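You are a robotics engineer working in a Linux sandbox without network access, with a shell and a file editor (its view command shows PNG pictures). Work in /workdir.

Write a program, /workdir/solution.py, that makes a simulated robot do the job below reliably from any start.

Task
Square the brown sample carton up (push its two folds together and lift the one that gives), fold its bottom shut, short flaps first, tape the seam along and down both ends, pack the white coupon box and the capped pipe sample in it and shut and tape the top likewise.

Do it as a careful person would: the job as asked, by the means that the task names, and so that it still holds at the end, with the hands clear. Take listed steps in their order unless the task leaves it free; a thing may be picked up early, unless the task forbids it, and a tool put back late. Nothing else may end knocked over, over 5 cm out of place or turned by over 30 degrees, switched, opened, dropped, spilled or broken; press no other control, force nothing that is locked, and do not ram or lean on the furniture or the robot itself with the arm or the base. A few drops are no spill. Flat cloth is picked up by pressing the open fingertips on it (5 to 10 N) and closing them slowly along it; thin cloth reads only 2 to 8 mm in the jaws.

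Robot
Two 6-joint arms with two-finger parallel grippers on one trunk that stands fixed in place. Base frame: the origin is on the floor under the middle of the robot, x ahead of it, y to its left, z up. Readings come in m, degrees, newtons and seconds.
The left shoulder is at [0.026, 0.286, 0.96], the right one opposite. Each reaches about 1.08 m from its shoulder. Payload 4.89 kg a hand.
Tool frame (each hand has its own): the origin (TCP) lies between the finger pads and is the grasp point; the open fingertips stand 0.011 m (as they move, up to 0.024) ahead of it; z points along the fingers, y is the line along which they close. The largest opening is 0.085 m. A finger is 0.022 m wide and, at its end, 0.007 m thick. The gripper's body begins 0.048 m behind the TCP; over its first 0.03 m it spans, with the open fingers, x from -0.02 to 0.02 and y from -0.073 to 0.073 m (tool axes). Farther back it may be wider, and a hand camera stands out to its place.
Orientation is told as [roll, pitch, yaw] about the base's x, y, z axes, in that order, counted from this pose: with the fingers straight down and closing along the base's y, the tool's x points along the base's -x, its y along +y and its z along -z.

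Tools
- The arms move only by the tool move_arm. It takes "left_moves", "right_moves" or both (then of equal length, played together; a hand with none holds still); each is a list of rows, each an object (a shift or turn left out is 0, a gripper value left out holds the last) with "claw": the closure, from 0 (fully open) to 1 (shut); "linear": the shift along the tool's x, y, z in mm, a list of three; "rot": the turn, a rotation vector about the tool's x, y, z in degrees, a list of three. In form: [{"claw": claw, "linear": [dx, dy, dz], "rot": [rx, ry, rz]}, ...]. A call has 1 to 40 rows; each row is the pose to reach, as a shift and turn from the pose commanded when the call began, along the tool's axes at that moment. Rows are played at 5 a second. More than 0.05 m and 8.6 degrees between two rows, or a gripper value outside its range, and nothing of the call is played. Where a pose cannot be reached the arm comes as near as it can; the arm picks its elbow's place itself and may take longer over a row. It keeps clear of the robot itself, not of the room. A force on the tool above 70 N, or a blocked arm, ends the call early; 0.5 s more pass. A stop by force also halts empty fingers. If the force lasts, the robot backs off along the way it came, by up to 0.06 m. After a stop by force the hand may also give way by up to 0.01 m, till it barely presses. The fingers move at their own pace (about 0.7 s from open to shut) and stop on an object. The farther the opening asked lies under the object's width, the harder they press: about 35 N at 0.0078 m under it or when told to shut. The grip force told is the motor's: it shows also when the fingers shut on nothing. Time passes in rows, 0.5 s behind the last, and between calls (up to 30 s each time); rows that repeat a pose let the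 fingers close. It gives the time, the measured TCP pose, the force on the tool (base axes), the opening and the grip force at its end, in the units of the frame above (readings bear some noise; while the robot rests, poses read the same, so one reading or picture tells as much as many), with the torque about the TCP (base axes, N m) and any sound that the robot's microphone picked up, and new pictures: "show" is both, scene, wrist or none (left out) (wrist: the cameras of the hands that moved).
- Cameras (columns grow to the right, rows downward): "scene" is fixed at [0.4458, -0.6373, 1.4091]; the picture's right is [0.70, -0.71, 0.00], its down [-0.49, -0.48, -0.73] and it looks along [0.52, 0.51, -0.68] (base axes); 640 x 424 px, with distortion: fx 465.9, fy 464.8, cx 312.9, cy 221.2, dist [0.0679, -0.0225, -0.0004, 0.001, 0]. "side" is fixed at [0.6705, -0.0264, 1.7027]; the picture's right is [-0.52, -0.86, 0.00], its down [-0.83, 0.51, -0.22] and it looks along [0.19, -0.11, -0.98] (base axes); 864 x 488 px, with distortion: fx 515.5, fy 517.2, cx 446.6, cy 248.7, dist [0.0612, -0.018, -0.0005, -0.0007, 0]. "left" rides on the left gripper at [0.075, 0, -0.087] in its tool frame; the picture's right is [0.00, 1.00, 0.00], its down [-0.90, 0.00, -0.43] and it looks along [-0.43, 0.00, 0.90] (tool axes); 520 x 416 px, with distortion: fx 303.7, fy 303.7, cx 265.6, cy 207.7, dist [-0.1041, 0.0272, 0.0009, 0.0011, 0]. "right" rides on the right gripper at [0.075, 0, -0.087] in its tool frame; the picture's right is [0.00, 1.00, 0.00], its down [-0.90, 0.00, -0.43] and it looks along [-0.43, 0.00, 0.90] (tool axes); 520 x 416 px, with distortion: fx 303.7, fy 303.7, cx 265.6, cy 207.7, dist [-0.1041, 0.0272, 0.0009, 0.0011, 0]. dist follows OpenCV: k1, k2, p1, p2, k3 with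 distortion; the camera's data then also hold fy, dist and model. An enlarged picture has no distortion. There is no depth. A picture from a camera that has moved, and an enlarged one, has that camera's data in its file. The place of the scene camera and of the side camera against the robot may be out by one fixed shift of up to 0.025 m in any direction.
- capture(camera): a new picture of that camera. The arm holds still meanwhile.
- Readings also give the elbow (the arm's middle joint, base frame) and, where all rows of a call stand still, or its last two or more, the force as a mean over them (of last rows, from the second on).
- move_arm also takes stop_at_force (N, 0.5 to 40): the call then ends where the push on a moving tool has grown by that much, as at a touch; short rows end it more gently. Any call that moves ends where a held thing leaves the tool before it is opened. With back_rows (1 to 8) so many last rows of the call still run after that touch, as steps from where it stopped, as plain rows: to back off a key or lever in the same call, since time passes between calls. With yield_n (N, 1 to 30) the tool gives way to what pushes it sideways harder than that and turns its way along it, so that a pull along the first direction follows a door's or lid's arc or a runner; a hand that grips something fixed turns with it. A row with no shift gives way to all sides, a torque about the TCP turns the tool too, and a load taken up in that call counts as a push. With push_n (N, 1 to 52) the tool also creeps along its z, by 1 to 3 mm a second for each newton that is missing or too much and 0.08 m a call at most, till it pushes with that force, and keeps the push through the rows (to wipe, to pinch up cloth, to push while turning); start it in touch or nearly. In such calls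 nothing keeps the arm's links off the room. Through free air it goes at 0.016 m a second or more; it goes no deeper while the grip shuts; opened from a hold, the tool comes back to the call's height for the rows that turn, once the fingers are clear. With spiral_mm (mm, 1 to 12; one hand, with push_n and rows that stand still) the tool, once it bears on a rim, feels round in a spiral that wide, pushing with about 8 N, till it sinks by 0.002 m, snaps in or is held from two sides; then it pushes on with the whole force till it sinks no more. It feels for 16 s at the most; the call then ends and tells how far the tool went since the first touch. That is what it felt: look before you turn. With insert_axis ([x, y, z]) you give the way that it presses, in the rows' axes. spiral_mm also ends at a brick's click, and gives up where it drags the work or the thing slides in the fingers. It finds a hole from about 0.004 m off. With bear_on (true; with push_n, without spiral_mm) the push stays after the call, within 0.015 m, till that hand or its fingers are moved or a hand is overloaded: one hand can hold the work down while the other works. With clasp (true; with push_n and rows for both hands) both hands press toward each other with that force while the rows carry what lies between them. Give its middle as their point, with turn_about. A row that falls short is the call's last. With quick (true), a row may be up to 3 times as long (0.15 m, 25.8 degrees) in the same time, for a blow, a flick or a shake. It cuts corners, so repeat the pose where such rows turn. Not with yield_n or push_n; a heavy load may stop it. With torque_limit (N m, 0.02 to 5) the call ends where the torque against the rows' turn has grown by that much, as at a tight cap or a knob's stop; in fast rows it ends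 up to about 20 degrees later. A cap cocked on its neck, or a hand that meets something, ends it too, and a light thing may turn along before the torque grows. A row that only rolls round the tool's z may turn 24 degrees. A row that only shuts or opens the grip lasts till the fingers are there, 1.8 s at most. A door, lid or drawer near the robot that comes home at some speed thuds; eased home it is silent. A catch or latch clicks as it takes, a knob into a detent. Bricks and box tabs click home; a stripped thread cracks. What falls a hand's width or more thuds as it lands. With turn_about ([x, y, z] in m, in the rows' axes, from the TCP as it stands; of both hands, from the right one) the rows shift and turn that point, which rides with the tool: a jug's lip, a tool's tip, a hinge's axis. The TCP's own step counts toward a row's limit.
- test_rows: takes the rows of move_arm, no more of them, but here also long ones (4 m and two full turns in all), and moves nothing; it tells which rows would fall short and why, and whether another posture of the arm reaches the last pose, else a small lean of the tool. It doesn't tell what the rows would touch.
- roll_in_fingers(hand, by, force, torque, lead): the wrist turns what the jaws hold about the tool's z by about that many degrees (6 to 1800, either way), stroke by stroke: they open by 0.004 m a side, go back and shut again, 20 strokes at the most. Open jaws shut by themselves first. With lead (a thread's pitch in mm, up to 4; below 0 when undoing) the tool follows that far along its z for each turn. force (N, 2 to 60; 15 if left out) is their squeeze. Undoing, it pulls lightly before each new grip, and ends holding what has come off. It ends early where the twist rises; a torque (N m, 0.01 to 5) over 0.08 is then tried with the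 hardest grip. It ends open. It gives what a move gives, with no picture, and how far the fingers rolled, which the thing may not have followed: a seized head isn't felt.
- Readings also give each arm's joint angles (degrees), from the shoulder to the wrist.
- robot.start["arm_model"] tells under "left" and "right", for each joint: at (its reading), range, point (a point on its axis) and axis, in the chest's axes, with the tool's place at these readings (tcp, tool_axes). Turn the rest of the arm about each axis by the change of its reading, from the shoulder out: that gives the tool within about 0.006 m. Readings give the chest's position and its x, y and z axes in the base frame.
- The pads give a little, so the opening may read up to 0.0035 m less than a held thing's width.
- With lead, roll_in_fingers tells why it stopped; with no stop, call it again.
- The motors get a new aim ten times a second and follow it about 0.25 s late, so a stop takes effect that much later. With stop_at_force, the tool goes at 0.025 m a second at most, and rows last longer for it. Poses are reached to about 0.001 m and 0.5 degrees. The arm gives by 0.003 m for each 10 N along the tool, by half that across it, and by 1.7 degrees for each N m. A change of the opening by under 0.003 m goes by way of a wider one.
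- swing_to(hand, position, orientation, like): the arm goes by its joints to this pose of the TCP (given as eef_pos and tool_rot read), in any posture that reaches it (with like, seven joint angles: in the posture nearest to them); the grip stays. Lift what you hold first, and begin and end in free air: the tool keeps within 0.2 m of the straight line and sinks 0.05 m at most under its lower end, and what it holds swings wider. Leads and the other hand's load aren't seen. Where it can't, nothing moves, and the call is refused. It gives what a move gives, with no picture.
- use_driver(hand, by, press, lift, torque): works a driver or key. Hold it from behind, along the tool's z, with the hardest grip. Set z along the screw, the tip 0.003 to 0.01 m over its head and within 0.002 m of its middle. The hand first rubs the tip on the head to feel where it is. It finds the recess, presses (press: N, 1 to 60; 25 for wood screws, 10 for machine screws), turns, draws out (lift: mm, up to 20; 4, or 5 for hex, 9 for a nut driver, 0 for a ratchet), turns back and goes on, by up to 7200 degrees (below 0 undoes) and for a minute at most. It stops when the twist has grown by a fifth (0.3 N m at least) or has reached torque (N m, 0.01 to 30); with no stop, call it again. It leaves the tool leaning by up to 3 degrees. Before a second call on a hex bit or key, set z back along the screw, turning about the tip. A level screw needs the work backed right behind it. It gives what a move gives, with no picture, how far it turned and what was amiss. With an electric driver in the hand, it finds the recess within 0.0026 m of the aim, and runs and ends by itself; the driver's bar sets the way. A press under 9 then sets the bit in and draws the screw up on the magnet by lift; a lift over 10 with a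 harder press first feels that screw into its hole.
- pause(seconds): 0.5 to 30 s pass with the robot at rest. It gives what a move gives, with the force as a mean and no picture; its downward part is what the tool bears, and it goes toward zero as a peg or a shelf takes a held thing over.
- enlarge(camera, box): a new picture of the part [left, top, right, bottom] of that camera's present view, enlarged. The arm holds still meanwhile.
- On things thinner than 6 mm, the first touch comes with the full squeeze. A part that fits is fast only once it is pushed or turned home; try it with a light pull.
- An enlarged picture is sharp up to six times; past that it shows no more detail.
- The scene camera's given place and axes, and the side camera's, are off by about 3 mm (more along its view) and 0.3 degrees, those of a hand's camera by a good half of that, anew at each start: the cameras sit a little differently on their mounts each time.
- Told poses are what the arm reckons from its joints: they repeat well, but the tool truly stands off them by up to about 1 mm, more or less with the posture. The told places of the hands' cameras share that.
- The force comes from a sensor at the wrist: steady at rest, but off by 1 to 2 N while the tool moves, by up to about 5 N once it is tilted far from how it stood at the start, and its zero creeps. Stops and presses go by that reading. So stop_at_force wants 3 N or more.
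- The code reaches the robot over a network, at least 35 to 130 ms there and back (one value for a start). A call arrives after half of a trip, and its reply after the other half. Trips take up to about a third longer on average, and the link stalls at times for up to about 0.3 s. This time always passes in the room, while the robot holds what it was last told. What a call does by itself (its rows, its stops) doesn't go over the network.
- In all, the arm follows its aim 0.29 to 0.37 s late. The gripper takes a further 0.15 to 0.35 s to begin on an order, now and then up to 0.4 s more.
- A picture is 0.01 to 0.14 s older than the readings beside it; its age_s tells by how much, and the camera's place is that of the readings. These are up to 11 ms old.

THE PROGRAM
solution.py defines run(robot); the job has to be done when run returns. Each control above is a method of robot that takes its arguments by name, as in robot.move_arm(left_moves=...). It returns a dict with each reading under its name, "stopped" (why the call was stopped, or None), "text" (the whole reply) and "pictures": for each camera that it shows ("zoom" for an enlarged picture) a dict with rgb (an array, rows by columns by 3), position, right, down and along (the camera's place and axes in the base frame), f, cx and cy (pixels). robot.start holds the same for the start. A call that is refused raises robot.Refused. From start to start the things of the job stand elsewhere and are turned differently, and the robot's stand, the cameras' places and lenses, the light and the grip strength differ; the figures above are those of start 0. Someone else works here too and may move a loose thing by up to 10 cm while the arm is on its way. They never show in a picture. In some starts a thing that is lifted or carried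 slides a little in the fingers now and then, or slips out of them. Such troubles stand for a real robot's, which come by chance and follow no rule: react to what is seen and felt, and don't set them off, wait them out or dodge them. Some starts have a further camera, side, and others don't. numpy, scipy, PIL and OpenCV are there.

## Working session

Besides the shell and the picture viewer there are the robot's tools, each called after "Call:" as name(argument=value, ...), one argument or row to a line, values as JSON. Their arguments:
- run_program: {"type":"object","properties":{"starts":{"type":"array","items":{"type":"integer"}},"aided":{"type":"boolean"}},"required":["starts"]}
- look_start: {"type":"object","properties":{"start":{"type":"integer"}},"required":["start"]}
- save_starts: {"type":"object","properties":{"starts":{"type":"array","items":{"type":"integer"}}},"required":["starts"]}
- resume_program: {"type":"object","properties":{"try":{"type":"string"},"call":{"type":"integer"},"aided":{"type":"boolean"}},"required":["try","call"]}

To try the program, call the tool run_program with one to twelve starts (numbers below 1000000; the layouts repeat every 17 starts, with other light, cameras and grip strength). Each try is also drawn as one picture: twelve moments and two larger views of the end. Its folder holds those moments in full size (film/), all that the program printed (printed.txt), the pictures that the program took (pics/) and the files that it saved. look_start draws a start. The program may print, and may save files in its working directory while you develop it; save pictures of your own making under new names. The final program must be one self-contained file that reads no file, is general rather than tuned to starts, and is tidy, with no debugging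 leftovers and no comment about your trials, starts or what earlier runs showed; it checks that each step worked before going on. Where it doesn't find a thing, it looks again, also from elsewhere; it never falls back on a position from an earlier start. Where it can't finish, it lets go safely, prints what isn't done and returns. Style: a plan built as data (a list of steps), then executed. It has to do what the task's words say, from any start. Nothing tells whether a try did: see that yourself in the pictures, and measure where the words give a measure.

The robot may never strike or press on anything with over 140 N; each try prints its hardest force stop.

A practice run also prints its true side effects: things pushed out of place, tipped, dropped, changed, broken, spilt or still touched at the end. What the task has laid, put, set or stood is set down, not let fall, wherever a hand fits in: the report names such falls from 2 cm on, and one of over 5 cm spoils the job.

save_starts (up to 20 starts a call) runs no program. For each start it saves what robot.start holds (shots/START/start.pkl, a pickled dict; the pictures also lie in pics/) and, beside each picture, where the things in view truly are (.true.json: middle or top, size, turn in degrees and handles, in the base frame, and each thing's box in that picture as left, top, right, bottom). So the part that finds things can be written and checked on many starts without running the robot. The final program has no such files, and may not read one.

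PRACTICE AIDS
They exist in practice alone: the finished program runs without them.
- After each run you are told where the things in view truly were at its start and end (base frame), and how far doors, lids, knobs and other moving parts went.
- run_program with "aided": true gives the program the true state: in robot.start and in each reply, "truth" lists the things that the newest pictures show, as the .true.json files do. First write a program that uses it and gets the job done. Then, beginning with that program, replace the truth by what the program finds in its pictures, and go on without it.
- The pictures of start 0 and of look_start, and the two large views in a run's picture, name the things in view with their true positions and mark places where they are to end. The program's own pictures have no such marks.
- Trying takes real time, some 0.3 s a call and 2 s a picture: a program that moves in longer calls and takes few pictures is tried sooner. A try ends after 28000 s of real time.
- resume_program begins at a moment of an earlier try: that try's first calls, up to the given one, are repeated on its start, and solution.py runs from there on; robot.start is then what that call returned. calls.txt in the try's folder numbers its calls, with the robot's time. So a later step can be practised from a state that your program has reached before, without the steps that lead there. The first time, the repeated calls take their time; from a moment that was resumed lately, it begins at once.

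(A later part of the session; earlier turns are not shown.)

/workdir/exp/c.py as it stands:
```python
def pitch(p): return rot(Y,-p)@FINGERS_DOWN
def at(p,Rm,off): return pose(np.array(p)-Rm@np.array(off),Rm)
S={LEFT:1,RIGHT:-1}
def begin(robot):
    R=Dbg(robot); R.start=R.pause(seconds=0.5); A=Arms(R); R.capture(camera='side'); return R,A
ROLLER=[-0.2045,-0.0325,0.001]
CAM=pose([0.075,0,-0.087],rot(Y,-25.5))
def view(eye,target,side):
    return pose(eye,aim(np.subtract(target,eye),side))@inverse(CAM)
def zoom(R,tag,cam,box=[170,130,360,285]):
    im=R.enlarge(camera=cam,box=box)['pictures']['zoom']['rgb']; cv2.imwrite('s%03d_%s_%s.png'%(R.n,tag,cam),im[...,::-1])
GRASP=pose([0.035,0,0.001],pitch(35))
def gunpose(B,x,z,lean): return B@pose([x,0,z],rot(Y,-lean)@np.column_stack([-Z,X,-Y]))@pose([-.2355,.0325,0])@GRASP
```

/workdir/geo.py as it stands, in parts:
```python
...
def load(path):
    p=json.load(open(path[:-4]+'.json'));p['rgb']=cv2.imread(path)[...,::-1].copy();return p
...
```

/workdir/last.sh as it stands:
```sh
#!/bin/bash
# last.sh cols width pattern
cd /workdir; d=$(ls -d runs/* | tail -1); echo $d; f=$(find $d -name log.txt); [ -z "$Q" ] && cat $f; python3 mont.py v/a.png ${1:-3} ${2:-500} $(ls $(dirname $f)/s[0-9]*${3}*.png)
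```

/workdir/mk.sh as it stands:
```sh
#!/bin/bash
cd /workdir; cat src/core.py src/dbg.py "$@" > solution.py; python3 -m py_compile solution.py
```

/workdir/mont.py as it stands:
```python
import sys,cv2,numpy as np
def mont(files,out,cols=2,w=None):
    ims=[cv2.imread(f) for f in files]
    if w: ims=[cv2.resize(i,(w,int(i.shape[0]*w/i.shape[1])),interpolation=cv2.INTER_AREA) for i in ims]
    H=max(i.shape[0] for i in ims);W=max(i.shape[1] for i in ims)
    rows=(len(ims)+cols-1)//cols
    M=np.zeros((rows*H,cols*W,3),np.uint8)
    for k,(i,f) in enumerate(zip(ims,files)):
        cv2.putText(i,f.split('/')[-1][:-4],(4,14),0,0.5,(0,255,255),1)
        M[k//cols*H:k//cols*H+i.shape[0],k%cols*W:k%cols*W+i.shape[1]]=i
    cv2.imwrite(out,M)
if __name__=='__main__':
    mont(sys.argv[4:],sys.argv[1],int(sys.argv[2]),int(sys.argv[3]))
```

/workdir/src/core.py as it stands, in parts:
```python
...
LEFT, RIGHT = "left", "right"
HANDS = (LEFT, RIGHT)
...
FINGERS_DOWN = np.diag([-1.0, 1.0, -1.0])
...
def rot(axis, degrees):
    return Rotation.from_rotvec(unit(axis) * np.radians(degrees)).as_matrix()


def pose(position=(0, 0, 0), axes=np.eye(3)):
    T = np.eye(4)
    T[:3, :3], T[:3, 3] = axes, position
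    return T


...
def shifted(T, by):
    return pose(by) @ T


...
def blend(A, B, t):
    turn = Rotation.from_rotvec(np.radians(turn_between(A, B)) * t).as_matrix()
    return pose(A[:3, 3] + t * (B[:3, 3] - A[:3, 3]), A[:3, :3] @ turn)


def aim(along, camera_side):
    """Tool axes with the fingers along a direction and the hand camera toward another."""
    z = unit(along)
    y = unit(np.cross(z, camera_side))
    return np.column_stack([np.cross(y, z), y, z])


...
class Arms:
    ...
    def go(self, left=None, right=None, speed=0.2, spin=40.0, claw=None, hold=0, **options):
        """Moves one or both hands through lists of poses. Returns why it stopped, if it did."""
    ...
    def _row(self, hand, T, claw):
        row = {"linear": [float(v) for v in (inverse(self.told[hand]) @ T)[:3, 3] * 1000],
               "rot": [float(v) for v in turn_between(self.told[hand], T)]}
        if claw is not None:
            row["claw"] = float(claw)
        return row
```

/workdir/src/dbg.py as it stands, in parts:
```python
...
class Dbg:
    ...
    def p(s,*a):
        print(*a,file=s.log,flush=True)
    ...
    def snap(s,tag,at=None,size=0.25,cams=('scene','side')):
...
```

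View /workdir/v/a.png

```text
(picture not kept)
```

```bash
cd /workdir
cat > exp/e14.py <<'E'
def run(robot):
    R,A=begin(robot)
    def yaw(B0,B1,g):
        A.go(left=[shifted(B0@g,Z*0.1),B0@g],claw={LEFT:0.5})
        A.go(claw={LEFT:1},hold=2)
        A.go(left=[blend(B0,B1,t)@g for t in np.linspace(0,1,10)[1:]],hold=3)
        A.go(claw={LEFT:0.5},hold=2)
        A.go(left=shifted(A.told[LEFT],Z*0.1))
    A.go(right=pose([0.65,-0.35,1.05],aim(-Z,-Y)),left=pose([0.72,0.15,1.05],FINGERS_DOWN))
    B=pose([0.74,-0.03,0.8428]); BY=B@pose(axes=rot(Z,90))
    g=pose([0,0.0768,0.06],FINGERS_DOWN)
    yaw(pose([0.746,-0.03,0.8428],rot(Z,-1)),BY,g)
    # box to a nearer place
    T=pose([0.998,0.248,0.771],rot(Z,-28)@pitch(30))
    r=R.test_rows(left_moves=[A._row(LEFT,shifted(T,Z*0.1),None),A._row(LEFT,pose([0.998,0.248,0.771],rot(Z,-28)@pitch(0)),None)]); R.p(r)
    r=R.test_rows(left_moves=[A._row(LEFT,shifted(T,Z*0.1),None),A._row(LEFT,T,None)]); R.p(r)
    A.go(left=[shifted(T,Z*0.1),T],claw={LEFT:0.1},hold=3); A.go(claw={LEFT:1},hold=2)
    A.go(left=shifted(T,Z*0.06),hold=3)
    T=pose([0.7,0.3,0.771],pitch(30))
    A.go(left=[shifted(T,Z*0.06),T]); A.go(claw={LEFT:0.1},hold=2)
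    T=pose([0.7,0.3,0.773],pitch(0))
    A.go(left=T); A.go(claw={LEFT:1},hold=2)
    P=pose([0.74,-0.03-0.03,0.773+0.008],aim(-Z,Y))
    A.go(left=[shifted(T,Z*0.2),shifted(P,Z*0.2),shifted(P,Z*0.015)],hold=3)
    A.go(left=shifted(P,-Z*0.005),stop_at_force=3)
    A.go(claw={LEFT:0.3},hold=2);A.go(left=shifted(P,Z*0.2))
    T=pose([0.815,0.23,0.782],aim(-Z,-Y))
    A.go(left=[shifted(T,Z*0.2)@pose(axes=rot(Z,90)),shifted(T,Z*0.2),T],claw={LEFT:0.1},hold=3); A.go(claw={LEFT:1},hold=2)
    A.go(left=shifted(T,Z*0.2),hold=3)
    P=pose([0.74,-0.03+0.046,0.782+0.008],aim(-Z,-Y))
    A.go(left=[shifted(P,Z*0.2),shifted(P,Z*0.015)],hold=3)
    A.go(left=shifted(P,-Z*0.005),stop_at_force=3)
    A.go(claw={LEFT:0.3},hold=2);A.go(left=shifted(P,Z*0.2))
    R.snap('p',cams=['left'])
    def short(s,a):
        Rm=rot(X,-s*np.interp(a,[0,130],[25,8]))@aim(-Z,s*Y)
        n=rot(X,s*a)@(s*Y)
        return B@at(np.array([0,s*0.1118,-0.0035])+rot(X,s*a)@np.array([0,s*0.002,0.055])+n*0.011*abs(n@Rm[:,0]),Rm,[0,0,0.024])
    def long(s,a):
        Rm=rot(X,-s*35)@aim(-Z,s*Y)
        n=rot(X,s*a)@(s*Y)
        return B@at(np.array([0,s*0.0768,0])+rot(X,s*a)@np.array([0,s*0.002,0.055])+n*0.011*abs(n@Rm[:,0]),Rm,[0,0,0.024])
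    def sweep(f,a0,a1): A.go(**{h:[f(S[h],a) for a in np.linspace(a0,a1,8)[1:]] for h in HANDS},speed=0.08,hold=3)
    A.go(left=pose([0.72,0.15,1.05],FINGERS_DOWN))
    A.go(**{h:[shifted(short(S[h],-20),Z*0.07),short(S[h],-20)] for h in HANDS},claw={LEFT:1,RIGHT:1})
    sweep(short,-20,90);sweep(short,90,125);sweep(short,125,20)
    A.go(right=pose([0.65,-0.35,1.05],aim(-Z,-Y)),left=pose([0.72,0.15,1.05],FINGERS_DOWN))
    R.capture(camera='side')
    yaw(BY,B,g)
    A.go(**{h:[shifted(long(S[h],-20),Z*0.07),long(S[h],-20)] for h in HANDS},claw={LEFT:0.3,RIGHT:0.3})
    for a0,a1 in((-20,15),(15,25),(25,35),(35,50),(50,70),(70,90),(90,96)): sweep(long,a0,a1)
    sweep(long,96,20)
    A.go(left=pose([0.7,0.25,1.05],aim([0,-0.5,-1],Y)),right=pose([0.72,-0.2,1.05],aim([0,0.2,-1],-Y)))
    R.snap('c',[0.74,-0.03,0.85],0.25)
E
./mk.sh exp/c.py exp/e14.py; tail -1 runs/018_start4/calls.txt
```

```text
217 400.8 s capture
```

Call:
resume_program(
  try="018_start4",
  call=217,
  aided=true,
)

```text
start 4: the program ran to its end; ended at 525 s after 56 calls; force stops 5, the hardest at 99 N; side effects: none; picture: runs/019_start4/film.png
truly, at the start (base frame, m): brown sample carton middle [0.857, -0.057, 0.742], turned -83.0 degrees; white coupon box middle [0.998, 0.248, 0.756], turned -28.0 degrees; brown sample carton inside top [0.813, -0.062, 0.818], turned -83.0 degrees; capped pipe sample middle [0.815, 0.23, 0.762], turned -21.0 degrees; brown sample carton front bottom flap middle [0.769, -0.067, 0.742], turned to 0.0 degrees (shut 90.0, open 0.0); brown sample carton left bottom flap middle [0.768, -0.032, 0.748], turned to 0.0 degrees (shut 90.0, open 0.0); brown sample carton back bottom flap middle [0.787, -0.216, 0.751], turned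 to 0.0 degrees (shut 90.0, open 0.0); brown sample carton right bottom flap middle [0.795, -0.25, 0.744], turned to -0.0 degrees (shut 90.0, open 0.0); brown sample carton left wall middle [0.853, -0.022, 0.748], turned to 2.0 degrees (shut 90.0, open 0.0); brown sample carton back wall middle [0.875, -0.205, 0.751], turned to 178.0 degrees (shut 90.0, open 0.0)
truly, at the end (base frame, m): brown sample carton middle [0.746, 0.047, 0.792], turned 0.0 degrees; white coupon box middle [0.719, -0.033, 0.763], turned 179.0 degrees; brown sample carton inside top [0.746, -0.029, 0.748], turned 0.0 degrees; capped pipe sample middle [0.793, -0.028, 0.769], turned -112.0 degrees; brown sample carton back top flap middle [0.747, -0.105, 0.881], turned to 1.3 degrees (shut 90.0, open 0.0); brown sample carton left top flap middle [0.669, -0.03, 0.856], turned to 63.8 degrees (shut 90.0, open 0.0); brown sample carton front top flap middle [0.746, 0.047, 0.881], turned to 1.0 degrees (shut 90.0, open 0.0); brown sample carton back wall middle [0.747, -0.106, 0.792], turned to 90.1 degrees (shut 90.0, open 0.0); brown sample carton right top flap middle [0.824, -0.029, 0.856], turned to 64.0 degrees (shut 90.0, open 0.0); brown sample carton left wall middle [0.635, -0.03, 0.792], turned to 89.9 degrees (shut 90.0, open 0.0); brown sample carton back bottom flap middle [0.747, -0.068, 0.742], turned to 90.1 degrees (shut 90.0, open 0.0); brown sample carton right wall middle [0.858, -0.029, 0.792], turned to 89.9 degrees (shut 90.0, open 0.0); brown sample carton left bottom flap middle [0.673, -0.03, 0.746], turned to 89.8 degrees (shut 90.0, open 0.0); brown sample carton right bottom flap middle [0.82, -0.029, 0.746], turned to 89.8 degrees (shut 90.0, open 0.0); brown sample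 carton front bottom flap middle [0.746, 0.009, 0.742], turned to 90.2 degrees (shut 90.0, open 0.0); red tape gun middle [0.843, -0.395, 0.769], turned -13.0 degrees
truly, parts that move: brown sample carton front bottom flap turns from 90 (shut) to 0 (open) degrees: 0 at the start, 0 to 90.5 on the way, 90.2 at the end; brown sample carton left bottom flap turns from 90 (shut) to 0 (open) degrees: 0 at the start, 0 to 98.3 on the way, 89.8 at the end; brown sample carton back bottom flap turns from 90 (shut) to 0 (open) degrees: 0 at the start, 0 to 90.1 on the way, 90.1 at the end; brown sample carton right bottom flap turns from 90 (shut) to 0 (open) degrees: -0 at the start, -0 to 95.2 on the way, 89.8 at the end; brown sample carton left wall turns from 90 (shut) to 0 (open) degrees: 2 at the start, 2 to 89.9 on the way, 89.9 at the end; brown sample carton back wall turns from 90 (shut) to 0 (open) degrees: 178 at the start, 90.1 to 178 on the way, 90.1 at the end; brown sample carton left top flap turns from 90 (shut) to 0 (open) degrees: 0 at the start, 0 to 121.1 on the way, 63.8 at the end; brown sample carton front top flap turns from 90 (shut) to 0 (open) degrees: 1.6 at the start, 0.1 to 6.6 on the way, 1 at the end
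```

```bash
cd /workdir; ./last.sh 3 450 | cut -c1-420
```

```text
runs/019_start4
#1 pause L[748,100,909] F[0.1,-2.0,-0.6] o55.2 R[749,-160,908] F[-1.3,1.1,0.4] o55.6 W=88.0 bb=90 fb=90 ft=2 lb=95 rb=92 C[745,47,792] y-1 t90
#3  L[721,150,1051] F[1.0,-0.5,-0.5] o55.2 R[649,-350,1050] F[-0.4,0.1,0.2] o55.6 W=88.0 bb=90 fb=90 ft=2 lb=95 rb=92 C[745,47,792] y-1 t90
#4  L[747,47,903] F[0.1,-0.4,0.4] o42.4 W=88.0 bb=90 fb=90 ft=2 lb=95 rb=92 C[745,47,792] y-1 t90
#5  L[747,47,902] F[1.3,-1.0,0.0] o3.6 W=88.0 bb=90 fb=90 lb=95 rb=92 C[745,47,792] y-1 t90
#6  L[662,-30,903] F[0.3,0.4,-0.6] o3.6 W=88.0 bb=90 fb=90 lb=95 rb=92 C[662,-33,793] y90 t90
#7  L[662,-30,903] F[0.7,0.0,-0.5] o42.8 W=88.0 bb=90 fb=90 lb=95 rb=92 C[662,-33,792] y90 t90
#8  L[663,-30,1003] F[0.5,-0.6,-1.2] o42.8 W=88.0 bb=90 fb=90 lb=95 rb=92 C[662,-33,792] y90 t90
#9 test_rows W=88.0 bb=90 fb=90 lb=95 rb=92 C[662,-33,792] y90 t90
{'stopped': None, 'text': 'left hand would fall short: row 2 (row 2: joint 3 at its end (1 is at the shoulder); short by 0.025 m and 9.0 degrees; no clear posture reaches the last pose from here; it does with the tool turned by [9.0, -29.0, 0.0] degrees about the base axes)', 'left hand would fall short': 'row 2 (row 2: joint 3 at its end (1 is at the shoulder); short by 0.025 m and 9.0 degrees; no clear posture reac
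#10 test_rows W=88.0 bb=90 fb=90 lb=95 rb=92 C[662,-33,792] y90 t90
{'stopped': None, 'text': 'every row is in reach', 'every row is in reach': '', 'truth': [{'name': 'brown sample carton', 'centre': [0.662, -0.033, 0.792], 'size': [0.22, 0.101, 0.004], 'yaw': 90.0, 'tilt': 90, 'foot_top_z': [0.742, 0.843]}, {'name': 'white coupon box', 'centre': [0.998, 0.248, 0.756], 'size': [0.09, 0.05, 0.032], 'yaw': -28.0, 'tilt': 0, 'foot_top_z': [0.74, 0.772]}, {'name': 'brown sample carton in
#11  L[998,247,770] F[1.1,0.1,0.1] o76.8 W=88.0 bb=90 lb=95 rb=92 C[662,-33,792] y90 t90
#12  L[998,247,770] F[0.2,0.1,0.3] o50.0 W=88.0 bb=90 lb=95 rb=92 C[662,-33,792] y90 t90
#13  L[998,247,830] F[0.3,0.0,-2.5] o50.0 W=88.0 bb=90 lb=95 rb=92 C[662,-33,792] y90 t90
#14  L[700,300,771] F[1.7,0.0,-2.2] o50.0 W=88.0 bb=90 fb=90 lb=95 rb=92 C[662,-33,792] y90 t90
#15  L[700,300,771] F[0.9,-0.7,0.2] o76.4 W=88.0 bb=90 fb=90 lb=95 rb=92 C[662,-33,792] y90 t90
#16  L[700,300,774] F[0.7,-1.0,-0.2] o76.4 W=88.0 bb=90 fb=90 lb=95 rb=92 C[662,-33,792] y90 t90
#17  L[700,300,773] F[1.2,-0.7,-0.9] o50.0 W=88.0 bb=90 fb=90 lb=95 rb=92 C[662,-33,792] y90 t90
#18  L[739,-60,796] F[1.3,-0.5,-2.9] o50.0 W=88.0 bb=90 fb=90 lb=95 rb=92 C[662,-33,792] y90 t90
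#19  L[739,-60,781] F[0.2,-0.7,-1.3] o50.0 | stopped in row 1 (left hand): touch W=88.0 bb=90 fb=90 lb=90 rb=92 C[662,-33,793] y90 t90
#20  L[739,-60,781] F[0.8,0.0,0.3] o59.2 W=88.0 bb=90 fb=90 lb=90 rb=92 C[662,-33,792] y90 t90
#21  L[740,-60,981] F[1.2,-0.1,-0.5] o59.2 W=88.0 bb=90 fb=90 lb=90 rb=92 C[662,-33,792] y90 t90
#22  L[815,230,982] F[0.7,-1.0,-0.6] o76.4 W=88.0 bb=90 fb=90 lb=90 rb=92 C[662,-33,792] y90 t90
#23  L[816,230,782] F[1.4,-0.5,0.2] o76.4 W=88.0 bb=90 fb=90 lb=90 rb=92 C[662,-33,792] y90 t90
#24  L[816,230,782] F[1.3,-0.7,-0.3] o51.2 W=88.0 bb=90 fb=90 lb=90 rb=92 C[662,-33,792] y90 t90
#25  L[815,230,982] F[0.3,-1.3,-2.2] o51.2 W=88.0 bb=90 fb=90 lb=90 rb=92 C[662,-33,792] y90 t90
#26  L[740,16,804] F[1.2,-1.3,-1.6] o51.2 W=88.0 bb=90 fb=90 lb=90 rb=92 C[662,-33,792] y90 t90
#27  L[740,15,790] F[1.0,-1.0,-0.2] o51.2 | stopped in row 1 (left hand): touch W=88.0 bb=90 fb=90 lb=90 rb=90 C[662,-33,792] y90 t90
#28  L[740,15,790] F[0.8,-0.5,-0.4] o60.0 W=88.0 bb=90 fb=90 lb=90 rb=90 C[662,-33,792] y90 t90
#29  L[740,16,990] F[0.1,-0.8,-1.2] o60.0 W=88.0 bb=90 fb=90 lb=90 rb=90 C[662,-33,792] y90 t90
  snap p #30 W=88.0 bb=90 fb=90 lb=90 rb=90 C[662,-33,792] y90 t90
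#31  L[720,150,1050] F[0.7,-0.8,-1.2] o60.0 W=88.0 bb=90 fb=90 lb=90 rb=90 C[662,-33,792] y90 t90
#32  L[740,123,909] F[0.5,-1.0,0.3] o0.0 R[740,-183,909] F[-0.6,1.0,0.6] o0.0 W=88.0 bb=90 fb=90 lb=90 rb=90 C[662,-33,792] y90 t90
#33  L[740,33,870] F[1.3,2.2,3.5] o0.0 R[740,-92,870] F[-1.0,-2.0,4.1] o0.0 W=88.0 bb=90 fb=90 lb=90 lt=86 rb=90 rt=86 C[662,-33,792] y90 t90
#34  L[740,34,842] F[0.5,-2.3,3.4] o0.0 R[741,-94,841] F[0.4,0.3,4.5] o0.0 W=88.0 bb=90 fb=90 lb=90 lt=121 rb=90 rt=121 C[662,-33,792] y90 t90
#35  L[740,81,917] F[0.7,-1.3,-0.7] o0.0 R[740,-142,917] F[-0.9,0.7,0.1] o0.0 W=88.0 bb=90 fb=90 lb=90 lt=64 rb=90 rt=64 C[662,-33,792] y90 t90
#36  L[720,150,1050] F[0.6,0.0,-1.3] o0.0 R[650,-350,1050] F[-0.1,1.0,-0.6] o0.0 W=88.0 bb=90 fb=90 lb=90 lt=64 rb=90 rt=64 C[662,-33,792] y90 t90
#38  L[663,-30,903] F[0.9,-0.5,-0.2] o43.2 W=88.0 bb=90 fb=90 lb=90 lt=64 rb=90 rt=64 C[662,-33,792] y90 t90
#39  L[663,-30,903] F[-0.7,-0.5,-0.8] o3.6 W=88.0 bb=90 fb=90 lb=90 lt=64 rb=90 rt=64 C[662,-33,792] y90 t90
#40  L[740,46,903] F[0.8,0.4,-0.4] o3.6 W=88.0 bb=90 fb=90 lb=90 lt=64 rb=90 rt=64 C[737,47,792] y1 t90
#41  L[740,46,903] F[0.8,-0.6,-0.9] o42.8 W=88.0 bb=90 fb=90 lb=90 lt=64 rb=90 rt=64 C[737,46,792] y0 t90
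#42  L[740,47,1003] F[1.1,-0.6,-1.0] o42.8 W=88.0 bb=90 fb=90 lb=90 lt=64 rb=90 rt=64 C[737,46,792] y0 t90
#43  L[740,92,910] F[-0.5,-1.6,-0.8] o60.0 R[740,-152,910] F[-1.0,1.4,0.6] o59.6 W=88.0 bb=90 fb=90 lb=90 lt=64 rb=90 rt=64 C[737,46,792] y0 t90
#44  L[742,61,918] F[4.3,14.9,-0.2] o60.8 R[739,-121,918] F[-3.5,-14.0,0.0] o60.0 W=89.9 bb=90 bt=6 fb=90 ft=6 lb=90 lt=64 rb=90 rt=64 C[740,47,792] y1 t90
#45  L[743,60,918] F[1.9,41.8,2.8] o61.6 R[741,-120,917] F[-4.2,-40.1,3.2] o61.6 W=89.9 bb=90 bt=6 fb=90 ft=6 lb=90 lt=64 rb=90 rt=64 C[741,47,792] y1 t90
#46  L[744,59,918] F[-1.8,67.5,11.6] o63.6 R[742,-119,917] F[-6.3,-66.0,11.2] o63.6 W=89.9 bb=90 bt=7 fb=90 ft=7 lb=90 lt=65 rb=90 rt=65 C[742,47,792] y0 t90
#47  L[745,61,919] F[-0.6,6.2,4.2] o59.2 R[742,-120,918] F[-1.8,-4.0,4.4] o59.6 | stopped in row 3 (left hand): the force on the tool passed its limit at 75 N (the readings are from after the stop); the commanded pose is now the measured one W=89.9 bb=90 bt=6 fb=90 ft=6 lb=90 lt=65 rb=90 rt=65 C[743,47,792] y1 t90
#48  L[746,61,918] F[-2.0,6.0,5.0] o59.6 R[744,-121,917] F[-1.3,-5.7,6.2] o59.6 | stopped in row 4 (left hand): the force on the tool passed its limit at 99 N (the readings are from after the stop); the commanded pose is now the measured one W=89.9 bb=90 bt=6 fb=90 ft=6 lb=90 lt=65 rb=90 rt=65 C[744,47,792] y1 t90
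#49  L[748,61,916] F[-1.2,6.4,4.5] o59.6 R[745,-121,914] F[-1.6,-5.5,5.6] o59.6 | stopped in row 4 (right hand): the force on the tool passed its limit at 96 N (the readings are from after the stop); the commanded pose is now the measured one W=89.9 bb=90 bt=6 fb=90 ft=6 lb=90 lt=65 rb=90 rt=65 C[744,47,792] y1 t90
#50  L[750,61,914] F[-0.5,7.0,4.1] o59.6 R[747,-121,912] F[-2.1,-6.0,5.0] o59.6 | stopped in row 4 (left hand): the force on the tool passed its limit at 95 N (the readings are from after the stop); the commanded pose is now the measured one W=89.9 bb=90 bt=6 fb=90 ft=6 lb=90 lt=65 rb=90 rt=65 C[745,47,792] y0 t90
#51  L[751,61,913] F[-1.4,6.1,5.3] o60.0 R[748,-121,911] F[-1.8,-6.2,5.7] o60.0 | stopped in row 4 (left hand): the force on the tool passed its limit at 94 N (the readings are from after the stop); the commanded pose is now the measured one W=89.9 bb=90 bt=6 fb=90 ft=6 lb=90 lt=65 rb=90 rt=66 C[746,47,792] y0 t90
#52  L[700,248,1047] F[0.6,-0.9,0.4] o58.8 R[720,-197,1048] F[-0.4,0.4,0.2] o59.2 W=89.9 bb=90 bt=1 fb=90 ft=1 lb=90 lt=64 rb=90 rt=64 C[746,47,792] y0 t90
  snap c #56 W=89.9 bb=90 bt=1 fb=90 ft=1 lb=90 lt=64 rb=90 rt=64 C[746,47,792] y0 t90
```

View /workdir/v/a.png

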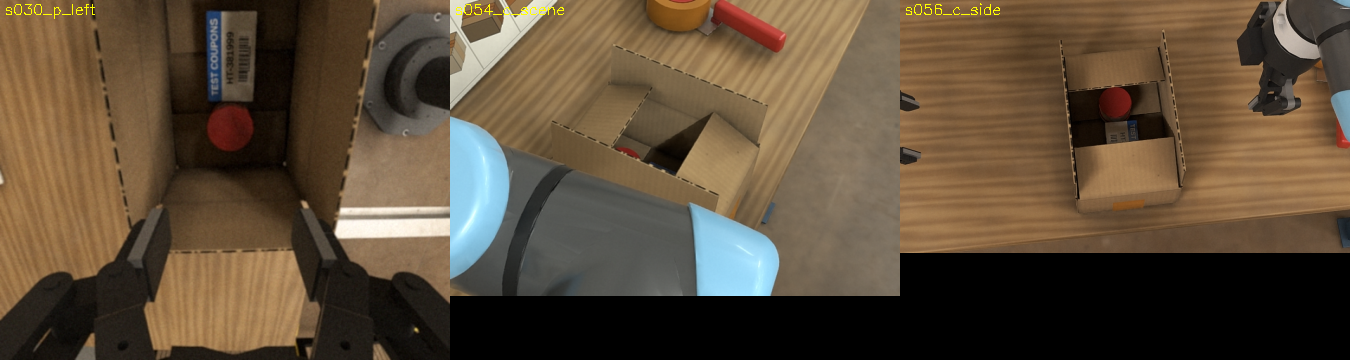

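```bash
cd /workdir
ls exp; cat exp/e2.py; for r in 004 005 008; do echo == $r; cat runs/${r}_start4/log.txt | cut -c1-150 | head -32; done
```

```text
c.py
e1.py
e10.py
e11.py
e12.py
e13.py
e14.py
e2.py
e3.py
e4.py
e5.py
e6.py
e7.py
e8.py
e9.py
def run(robot):
    R=Dbg(robot); A=Arms(R)
    R.capture(camera='side')
    u=rot(Z,-7)@Y
    for i in range(12):
        A.go(right=shifted(A.told[RIGHT],u*0.0012),left=shifted(A.told[LEFT],-u*0.0012),hold=1)
        if abs(A.force(RIGHT)[1])>38: break
    for i in range(10):
        A.go(right=shifted(A.told[RIGHT],Z*0.002),hold=1)
    R.snap('x',[0.74,-0.07,0.78],cams=('scene','right','left'))
== 004
#2  L[784,109,763] F[0.2,3.3,0.3] o51.2 R[737,-280,763] F[0.1,-4.0,0.5] o50.8 W=2.0 C[769,-11,742] y-97 t0
#3  L[784,109,763] F[-0.5,5.8,0.5] o51.6 R[737,-280,763] F[-0.2,-5.9,0.1] o50.8 W=2.0 C[769,-11,742] y-97 t0
#4  L[785,109,763] F[0.5,9.1,0.3] o51.6 R[737,-280,763] F[-1.3,-9.3,0.6] o50.8 W=2.0 C[769,-11,742] y-97 t0
#5  L[784,109,763] F[1.3,10.1,0.7] o51.6 R[737,-280,763] F[-0.4,-11.6,1.0] o50.8 W=2.0 C[769,-11,742] y-97 t0
#6  L[784,109,763] F[1.1,15.6,0.1] o51.6 R[737,-279,763] F[-1.8,-15.5,0.5] o50.8 W=2.0 C[769,-10,742] y-97 t0
#7  L[784,109,763] F[2.0,16.8,0.0] o51.6 R[737,-279,763] F[-2.1,-18.6,0.5] o50.8 W=2.0 C[769,-10,742] y-97 t0
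#8  L[785,109,763] F[1.2,19.6,0.1] o51.6 R[737,-279,763] F[-2.4,-21.0,0.7] o50.8 W=2.0 C[770,-10,742] y-97 t0
#9  L[785,109,763] F[2.5,22.6,0.5] o51.6 R[738,-279,763] F[-3.1,-23.4,0.0] o50.8 W=2.0 C[770,-10,742] y-97 t0
#10  L[785,109,763] F[2.5,25.4,0.6] o51.6 R[738,-279,763] F[-2.9,-26.8,0.6] o50.8 W=2.0 C[770,-10,742] y-97 t0
#11  L[785,109,763] F[3.2,28.7,0.6] o51.6 R[738,-279,763] F[-3.1,-30.8,1.0] o50.8 W=2.0 C[770,-10,742] y-97 t0
#12  L[785,109,763] F[3.2,31.8,0.6] o51.6 R[738,-279,763] F[-2.8,-33.9,1.1] o50.8 W=2.0 C[770,-10,742] y-97 t0
#13  L[785,109,763] F[4.3,34.9,0.8] o51.6 R[738,-279,763] F[-4.0,-35.4,1.2] o50.8 W=2.0 C[770,-10,742] y-97 t0
#14  L[785,109,763] F[4.0,35.4,0.8] o51.6 R[738,-279,765] F[-3.3,-36.7,0.0] o50.8 W=2.6 C[770,-10,742] y-97 t0
#15  L[785,109,763] F[3.9,35.1,0.8] o51.6 R[738,-279,766] F[-3.7,-35.5,0.5] o50.8 W=3.3 C[770,-10,742] y-97 t0
#16  L[785,109,763] F[3.7,34.9,0.7] o51.6 R[738,-278,769] F[-2.9,-36.6,1.3] o50.8 W=4.1 C[770,-10,742] y-97 t0
#17  L[785,109,763] F[4.3,35.1,1.2] o51.6 R[738,-279,771] F[-4.6,-35.5,1.1] o50.8 W=5.0 C[770,-10,742] y-97 t0
#18  L[785,109,763] F[4.3,35.1,1.1] o51.6 R[738,-278,774] F[-4.6,-35.0,1.0] o50.8 W=6.0 C[770,-10,742] y-97 t0
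#19  L[785,109,763] F[4.7,34.8,0.6] o51.6 R[738,-278,776] F[-4.8,-34.5,2.6] o50.8 W=6.8 C[770,-11,742] y-97 t0
#20  L[785,108,763] F[4.4,34.5,0.8] o51.6 R[738,-278,778] F[-3.6,-32.4,2.4] o50.8 W=7.6 C[770,-11,742] y-97 t0
#21  L[785,108,763] F[3.4,33.9,0.5] o51.6 R[738,-278,780] F[-3.4,-32.7,2.2] o50.8 W=8.4 C[770,-11,742] y-97 t0
#22  L[785,108,763] F[3.4,33.6,0.5] o51.6 R[738,-278,782] F[-2.9,-33.7,2.8] o50.8 W=9.3 C[770,-11,742] y-97 t0
#23  L[785,108,763] F[3.5,33.8,0.5] o51.6 R[738,-277,784] F[-3.6,-33.1,3.6] o50.8 W=10.2 C[770,-11,742] y-97 t0
  snap x #27 W=10.2 C[770,-11,742] y-97 t0
== 005
#2  L[785,112,763] F[1.4,8.7,-0.3] o51.6 R[738,-275,783] F[-0.8,-9.4,-0.2] o50.8 W=9.6 C[769,-8,742] y-97 t0
#3  L[784,111,763] F[1.4,6.0,-0.4] o51.2 R[739,-262,833] F[-0.5,-6.0,1.1] o50.8 W=29.2 C[769,-10,742] y-97 t0
#4  R[746,-207,888] F[-0.6,-4.1,2.6] o50.8 W=61.6 C[768,-13,742] y-97 t0
#5  L[786,123,765] F[-0.1,0.3,-1.5] o51.2 W=61.4 C[769,-6,748] y-97 t2
#6  R[739,-259,832] F[-0.4,-0.5,0.2] o50.8 W=28.9 C[770,-6,746] y-97 t2
#7  R[746,-207,890] F[-1.4,-5.6,4.4] o50.8 W=59.2 C[770,-5,746] y-97 t2
#8  R[755,-131,913] F[-0.9,-2.6,12.3] o51.6 W=91.1 C[770,-6,747] y-97 t3
  snap x #12 W=91.1 C[770,-6,747] y-97 t3
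#13  R[743,-228,874] F[0.2,-4.2,3.9] o50.8 W=49.4 C[770,-6,746] y-97 t2
#14 pause L[786,123,765] F[0.1,2.1,-1.2] o51.2 R[743,-227,874] F[-0.2,-3.7,4.0] o50.8 W=49.3 C[769,-6,746] y-97 t2
#15  R[755,-131,914] F[-2.1,-2.8,12.9] o51.2 W=91.2 C[770,-6,747] y-97 t3
#16 pause L[786,123,765] F[0.6,0.7,-1.1] o51.2 R[755,-131,914] F[-1.4,-2.2,12.7] o51.6 W=91.8 C[770,-7,747] y-97 t3
#17  R[743,-227,874] F[0.8,-3.4,3.8] o50.8 W=49.6 C[770,-6,746] y-97 t2
#18  L[786,126,766] F[1.9,7.6,-1.6] o51.2 R[759,-94,908] F[-0.9,-6.9,9.9] o51.2 W=111.1 C[768,-17,750] y-97 t4
#19  R[746,-206,890] F[-1.2,-4.4,6.7] o50.8 W=57.2 C[770,-4,742] y-97 t0
  snap x #21 W=57.2 C[770,-4,742] y-97 t0
== 008
#2  L[510,150,899] F[1.5,-1.7,-0.4] o51.2 R[755,-131,914] F[-0.2,-1.7,12.6] o51.6 | left hand out of reach, approached as far as the arm can: row 25 (
#3  R[758,-104,912] F[-1.6,0.3,14.5] o51.6 W=98.5 C[770,-6,742] y-97 t0
#4  R[761,-78,907] F[0.5,3.1,14.5] o51.6 W=108.7 C[770,-6,742] y-97 t0
#5  R[764,-56,891] F[0.5,2.9,7.3] o51.2 W=123.3 C[769,-18,742] y-97 t0
#6  R[766,-36,874] F[-0.3,0.7,2.7] o50.8 W=134.4 C[768,-20,742] y-97 t0
#7  R[770,-22,871] F[-4.4,-13.1,32.0] o53.2 W=135.1 C[772,-8,742] y-97 t0
  snap x #10 W=135.1 C[772,-8,742] y-97 t0
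#11  R[766,-37,872] F[-0.1,-0.6,0.7] o50.8 | stopped in row 6 (right hand): the held thing left the tool; the commanded pose is now the measured one W
#12  R[764,-57,894] F[-0.5,0.5,1.6] o50.8 W=121.5 C[770,-15,742] y-97 t0
#13  R[761,-81,905] F[-1.2,-0.2,1.7] o50.8 W=111.5 C[770,-15,742] y-97 t0
#14  R[758,-105,912] F[-0.8,0.2,2.4] o50.8 W=101.7 C[770,-15,742] y-97 t0
#15  R[755,-130,914] F[-0.1,-0.4,3.5] o50.8 W=92.0 C[770,-15,742] y-97 t0
#16  R[751,-156,912] F[0.7,-0.2,4.1] o50.8 W=82.1 C[770,-15,742] y-97 t0
#17  R[751,-156,941] F[-0.3,-0.6,0.0] o50.8 W=82.0 C[770,-15,742] y-97 t0
#18 pause L[511,149,899] F[0.8,-1.7,-1.3] o51.2 R[751,-156,941] F[-0.4,-0.1,0.0] o50.8 W=82.0 C[770,-15,742] y-97 t0
  snap x #20 W=82.0 C[770,-15,742] y-97 t0
```

```bash
cd /workdir; mkdir -p old; cp src/core.py old/core_exp.py; df -h . | tail -1; python3 - <<'E'
import pickle,numpy as np
for s in range(17):
    d=pickle.load(open(f'/workdir/shots/{s}/start.pkl','rb'))
    print(s,d['left_eef_pos'],d['left_tool_rot'],d['right_eef_pos'],d['right_tool_rot'],d['chest position'],d['arm_model']['left']['point'][0],round(d['pictures']['left']['f']),d['pictures']['left']['rgb'].shape)
print(d.keys()); print({k:v for k,v in d['pictures']['left'].items() if k!='rgb'})
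E
```

```text
/dev/vda        252G  1.7G   80G   3% /
0 [0.6078, 0.1444, 1.0819] [0.1, -0.2, -0.1] [0.5689, -0.2438, 0.9985] [-0.1, -0.1, 0.0] [0.0001, -0.0001, 0.9601] [0.06, 0.42, 0.0] 304 (416, 520, 3)
1 [0.5095, 0.2348, 1.061] [0.0, 0.1, 0.0] [0.5677, -0.2851, 1.0438] [0.0, 0.0, 0.0] [-0.0001, -0.0, 0.9599] [0.06, 0.42, 0.0] 304 (416, 520, 3)
2 [0.5888, 0.3046, 1.006] [0.0, 0.0, 0.0] [0.706, -0.268, 1.0104] [0.0, 0.0, 0.0] [0.0001, -0.0001, 0.9598] [0.06, 0.42, 0.0] 304 (416, 520, 3)
3 [0.5551, 0.0815, 0.9978] [0.0, -0.1, -0.1] [0.5398, -0.385, 1.0079] [-0.1, 0.0, 0.0] [0.0001, -0.0, 0.9601] [0.06, 0.42, 0.0] 304 (416, 520, 3)
4 [0.522, 0.2984, 1.0413] [0.0, 0.0, 0.0] [0.5419, -0.1434, 1.0254] [0.0, 0.0, 0.0] [0.0, 0.0001, 0.96] [0.06, 0.42, 0.0] 304 (416, 520, 3)
5 [0.6078, 0.1796, 0.9948] [0.0, 0.0, 0.0] [0.5618, -0.2727, 0.9994] [0.0, 0.0, 0.0] [0.0001, -0.0001, 0.9599] [0.06, 0.42, 0.0] 304 (416, 520, 3)
6 [0.4053, 0.5968, 0.9721] [0.0, 0.0, 0.1] [0.5327, -0.321, 0.9738] [0.0, 0.0, -0.1] [-0.0, 0.0, 0.96] [0.06, 0.42, 0.0] 304 (416, 520, 3)
7 [0.5441, 0.1344, 1.0535] [0.0, 0.0, 0.0] [0.5932, -0.2759, 1.0742] [0.0, 0.0, 0.1] [0.0001, 0.0, 0.96] [0.06, 0.42, 0.0] 304 (416, 520, 3)
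8 [0.6588, 0.2355, 0.9969] [0.0, 0.0, 0.0] [0.6816, -0.3278, 0.9903] [0.1, 0.0, 0.1] [0.0, 0.0001, 0.96] [0.06, 0.42, 0.0] 304 (416, 520, 3)
9 [0.6833, 0.1775, 0.9897] [-0.1, 0.0, 0.0] [0.5503, -0.2551, 1.0809] [0.0, 0.0, 0.0] [0.0, -0.0001, 0.9601] [0.06, 0.42, 0.0] 304 (416, 520, 3)
10 [0.616, 0.1177, 1.0738] [0.0, -0.1, -0.1] [0.4878, -0.3418, 1.0488] [0.0, 0.0, 0.0] [-0.0001, -0.0001, 0.9601] [0.06, 0.42, 0.0] 304 (416, 520, 3)
11 [0.5653, 0.2118, 1.0792] [0.0, 0.0, 0.0] [0.6317, -0.3259, 1.0399] [0.0, 0.1, 0.0] [-0.0001, 0.0001, 0.9601] [0.06, 0.42, 0.0] 304 (416, 520, 3)
12 [0.5563, 0.2354, 0.99] [0.0, 0.0, 0.0] [0.6884, -0.3168, 0.9953] [0.0, 0.1, 0.0] [-0.0, 0.0001, 0.96] [0.06, 0.42, 0.0] 304 (416, 520, 3)
13 [0.507, 0.2392, 1.0701] [0.1, 0.1, -0.1] [0.6623, -0.2565, 1.0793] [0.0, 0.0, 0.0] [-0.0003, 0.0001, 0.9602] [0.06, 0.42, 0.0] 304 (416, 520, 3)
14 [0.5651, 0.3459, 1.0075] [0.0, 0.0, 0.0] [0.5541, -0.083, 1.0143] [0.1, 0.0, 0.1] [-0.0001, 0.0001, 0.9601] [0.06, 0.42, 0.0] 304 (416, 520, 3)
15 [0.5424, 0.3024, 1.0237] [0.1, 0.0, 0.0] [0.6062, -0.23, 0.9842] [0.0, 0.0, 0.0] [0.0001, -0.0, 0.9602] [0.06, 0.42, 0.0] 304 (416, 520, 3)
16 [0.5766, 0.3227, 1.0443] [0.0, 0.0, -0.1] [0.5534, -0.0887, 1.0596] [0.1, 0.0, 0.0] [-0.0001, 0.0001, 0.96] [0.06, 0.42, 0.0] 304 (416, 520, 3)
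dict_keys(['stopped', 'text', 'time_s', 'left_eef_pos', 'left_tool_rot', 'left_wrist_force', 'left_moment', 'left_opening', 'left_gripper_force', 'left_joint angles', 'left_elbow', 'right_eef_pos', 'right_tool_rot', 'right_wrist_force', 'right_moment', 'right_opening', 'right_gripper_force', 'right_joint angles', 'right_elbow', 'chest position', 'chest axes', 'pictures', 'arm_model'])
{'position': array([0.5014, 0.3225, 1.1319]), 'right': array([0.001, 1.   , 0.   ]), 'down': array([ 9.026e-01, -9.000e-04,  4.305e-01]), 'along': array([ 4.305e-01, -3.000e-04, -9.026e-01]), 'f': 303.7, 'cx': 265.6, 'cy': 207.7, 'fy': 303.7, 'dist': array([-0.1041,  0.0272,  0.0009,  0.0011,  0.    ]), 'model': 'radial', 'age_s': 0.093}
```

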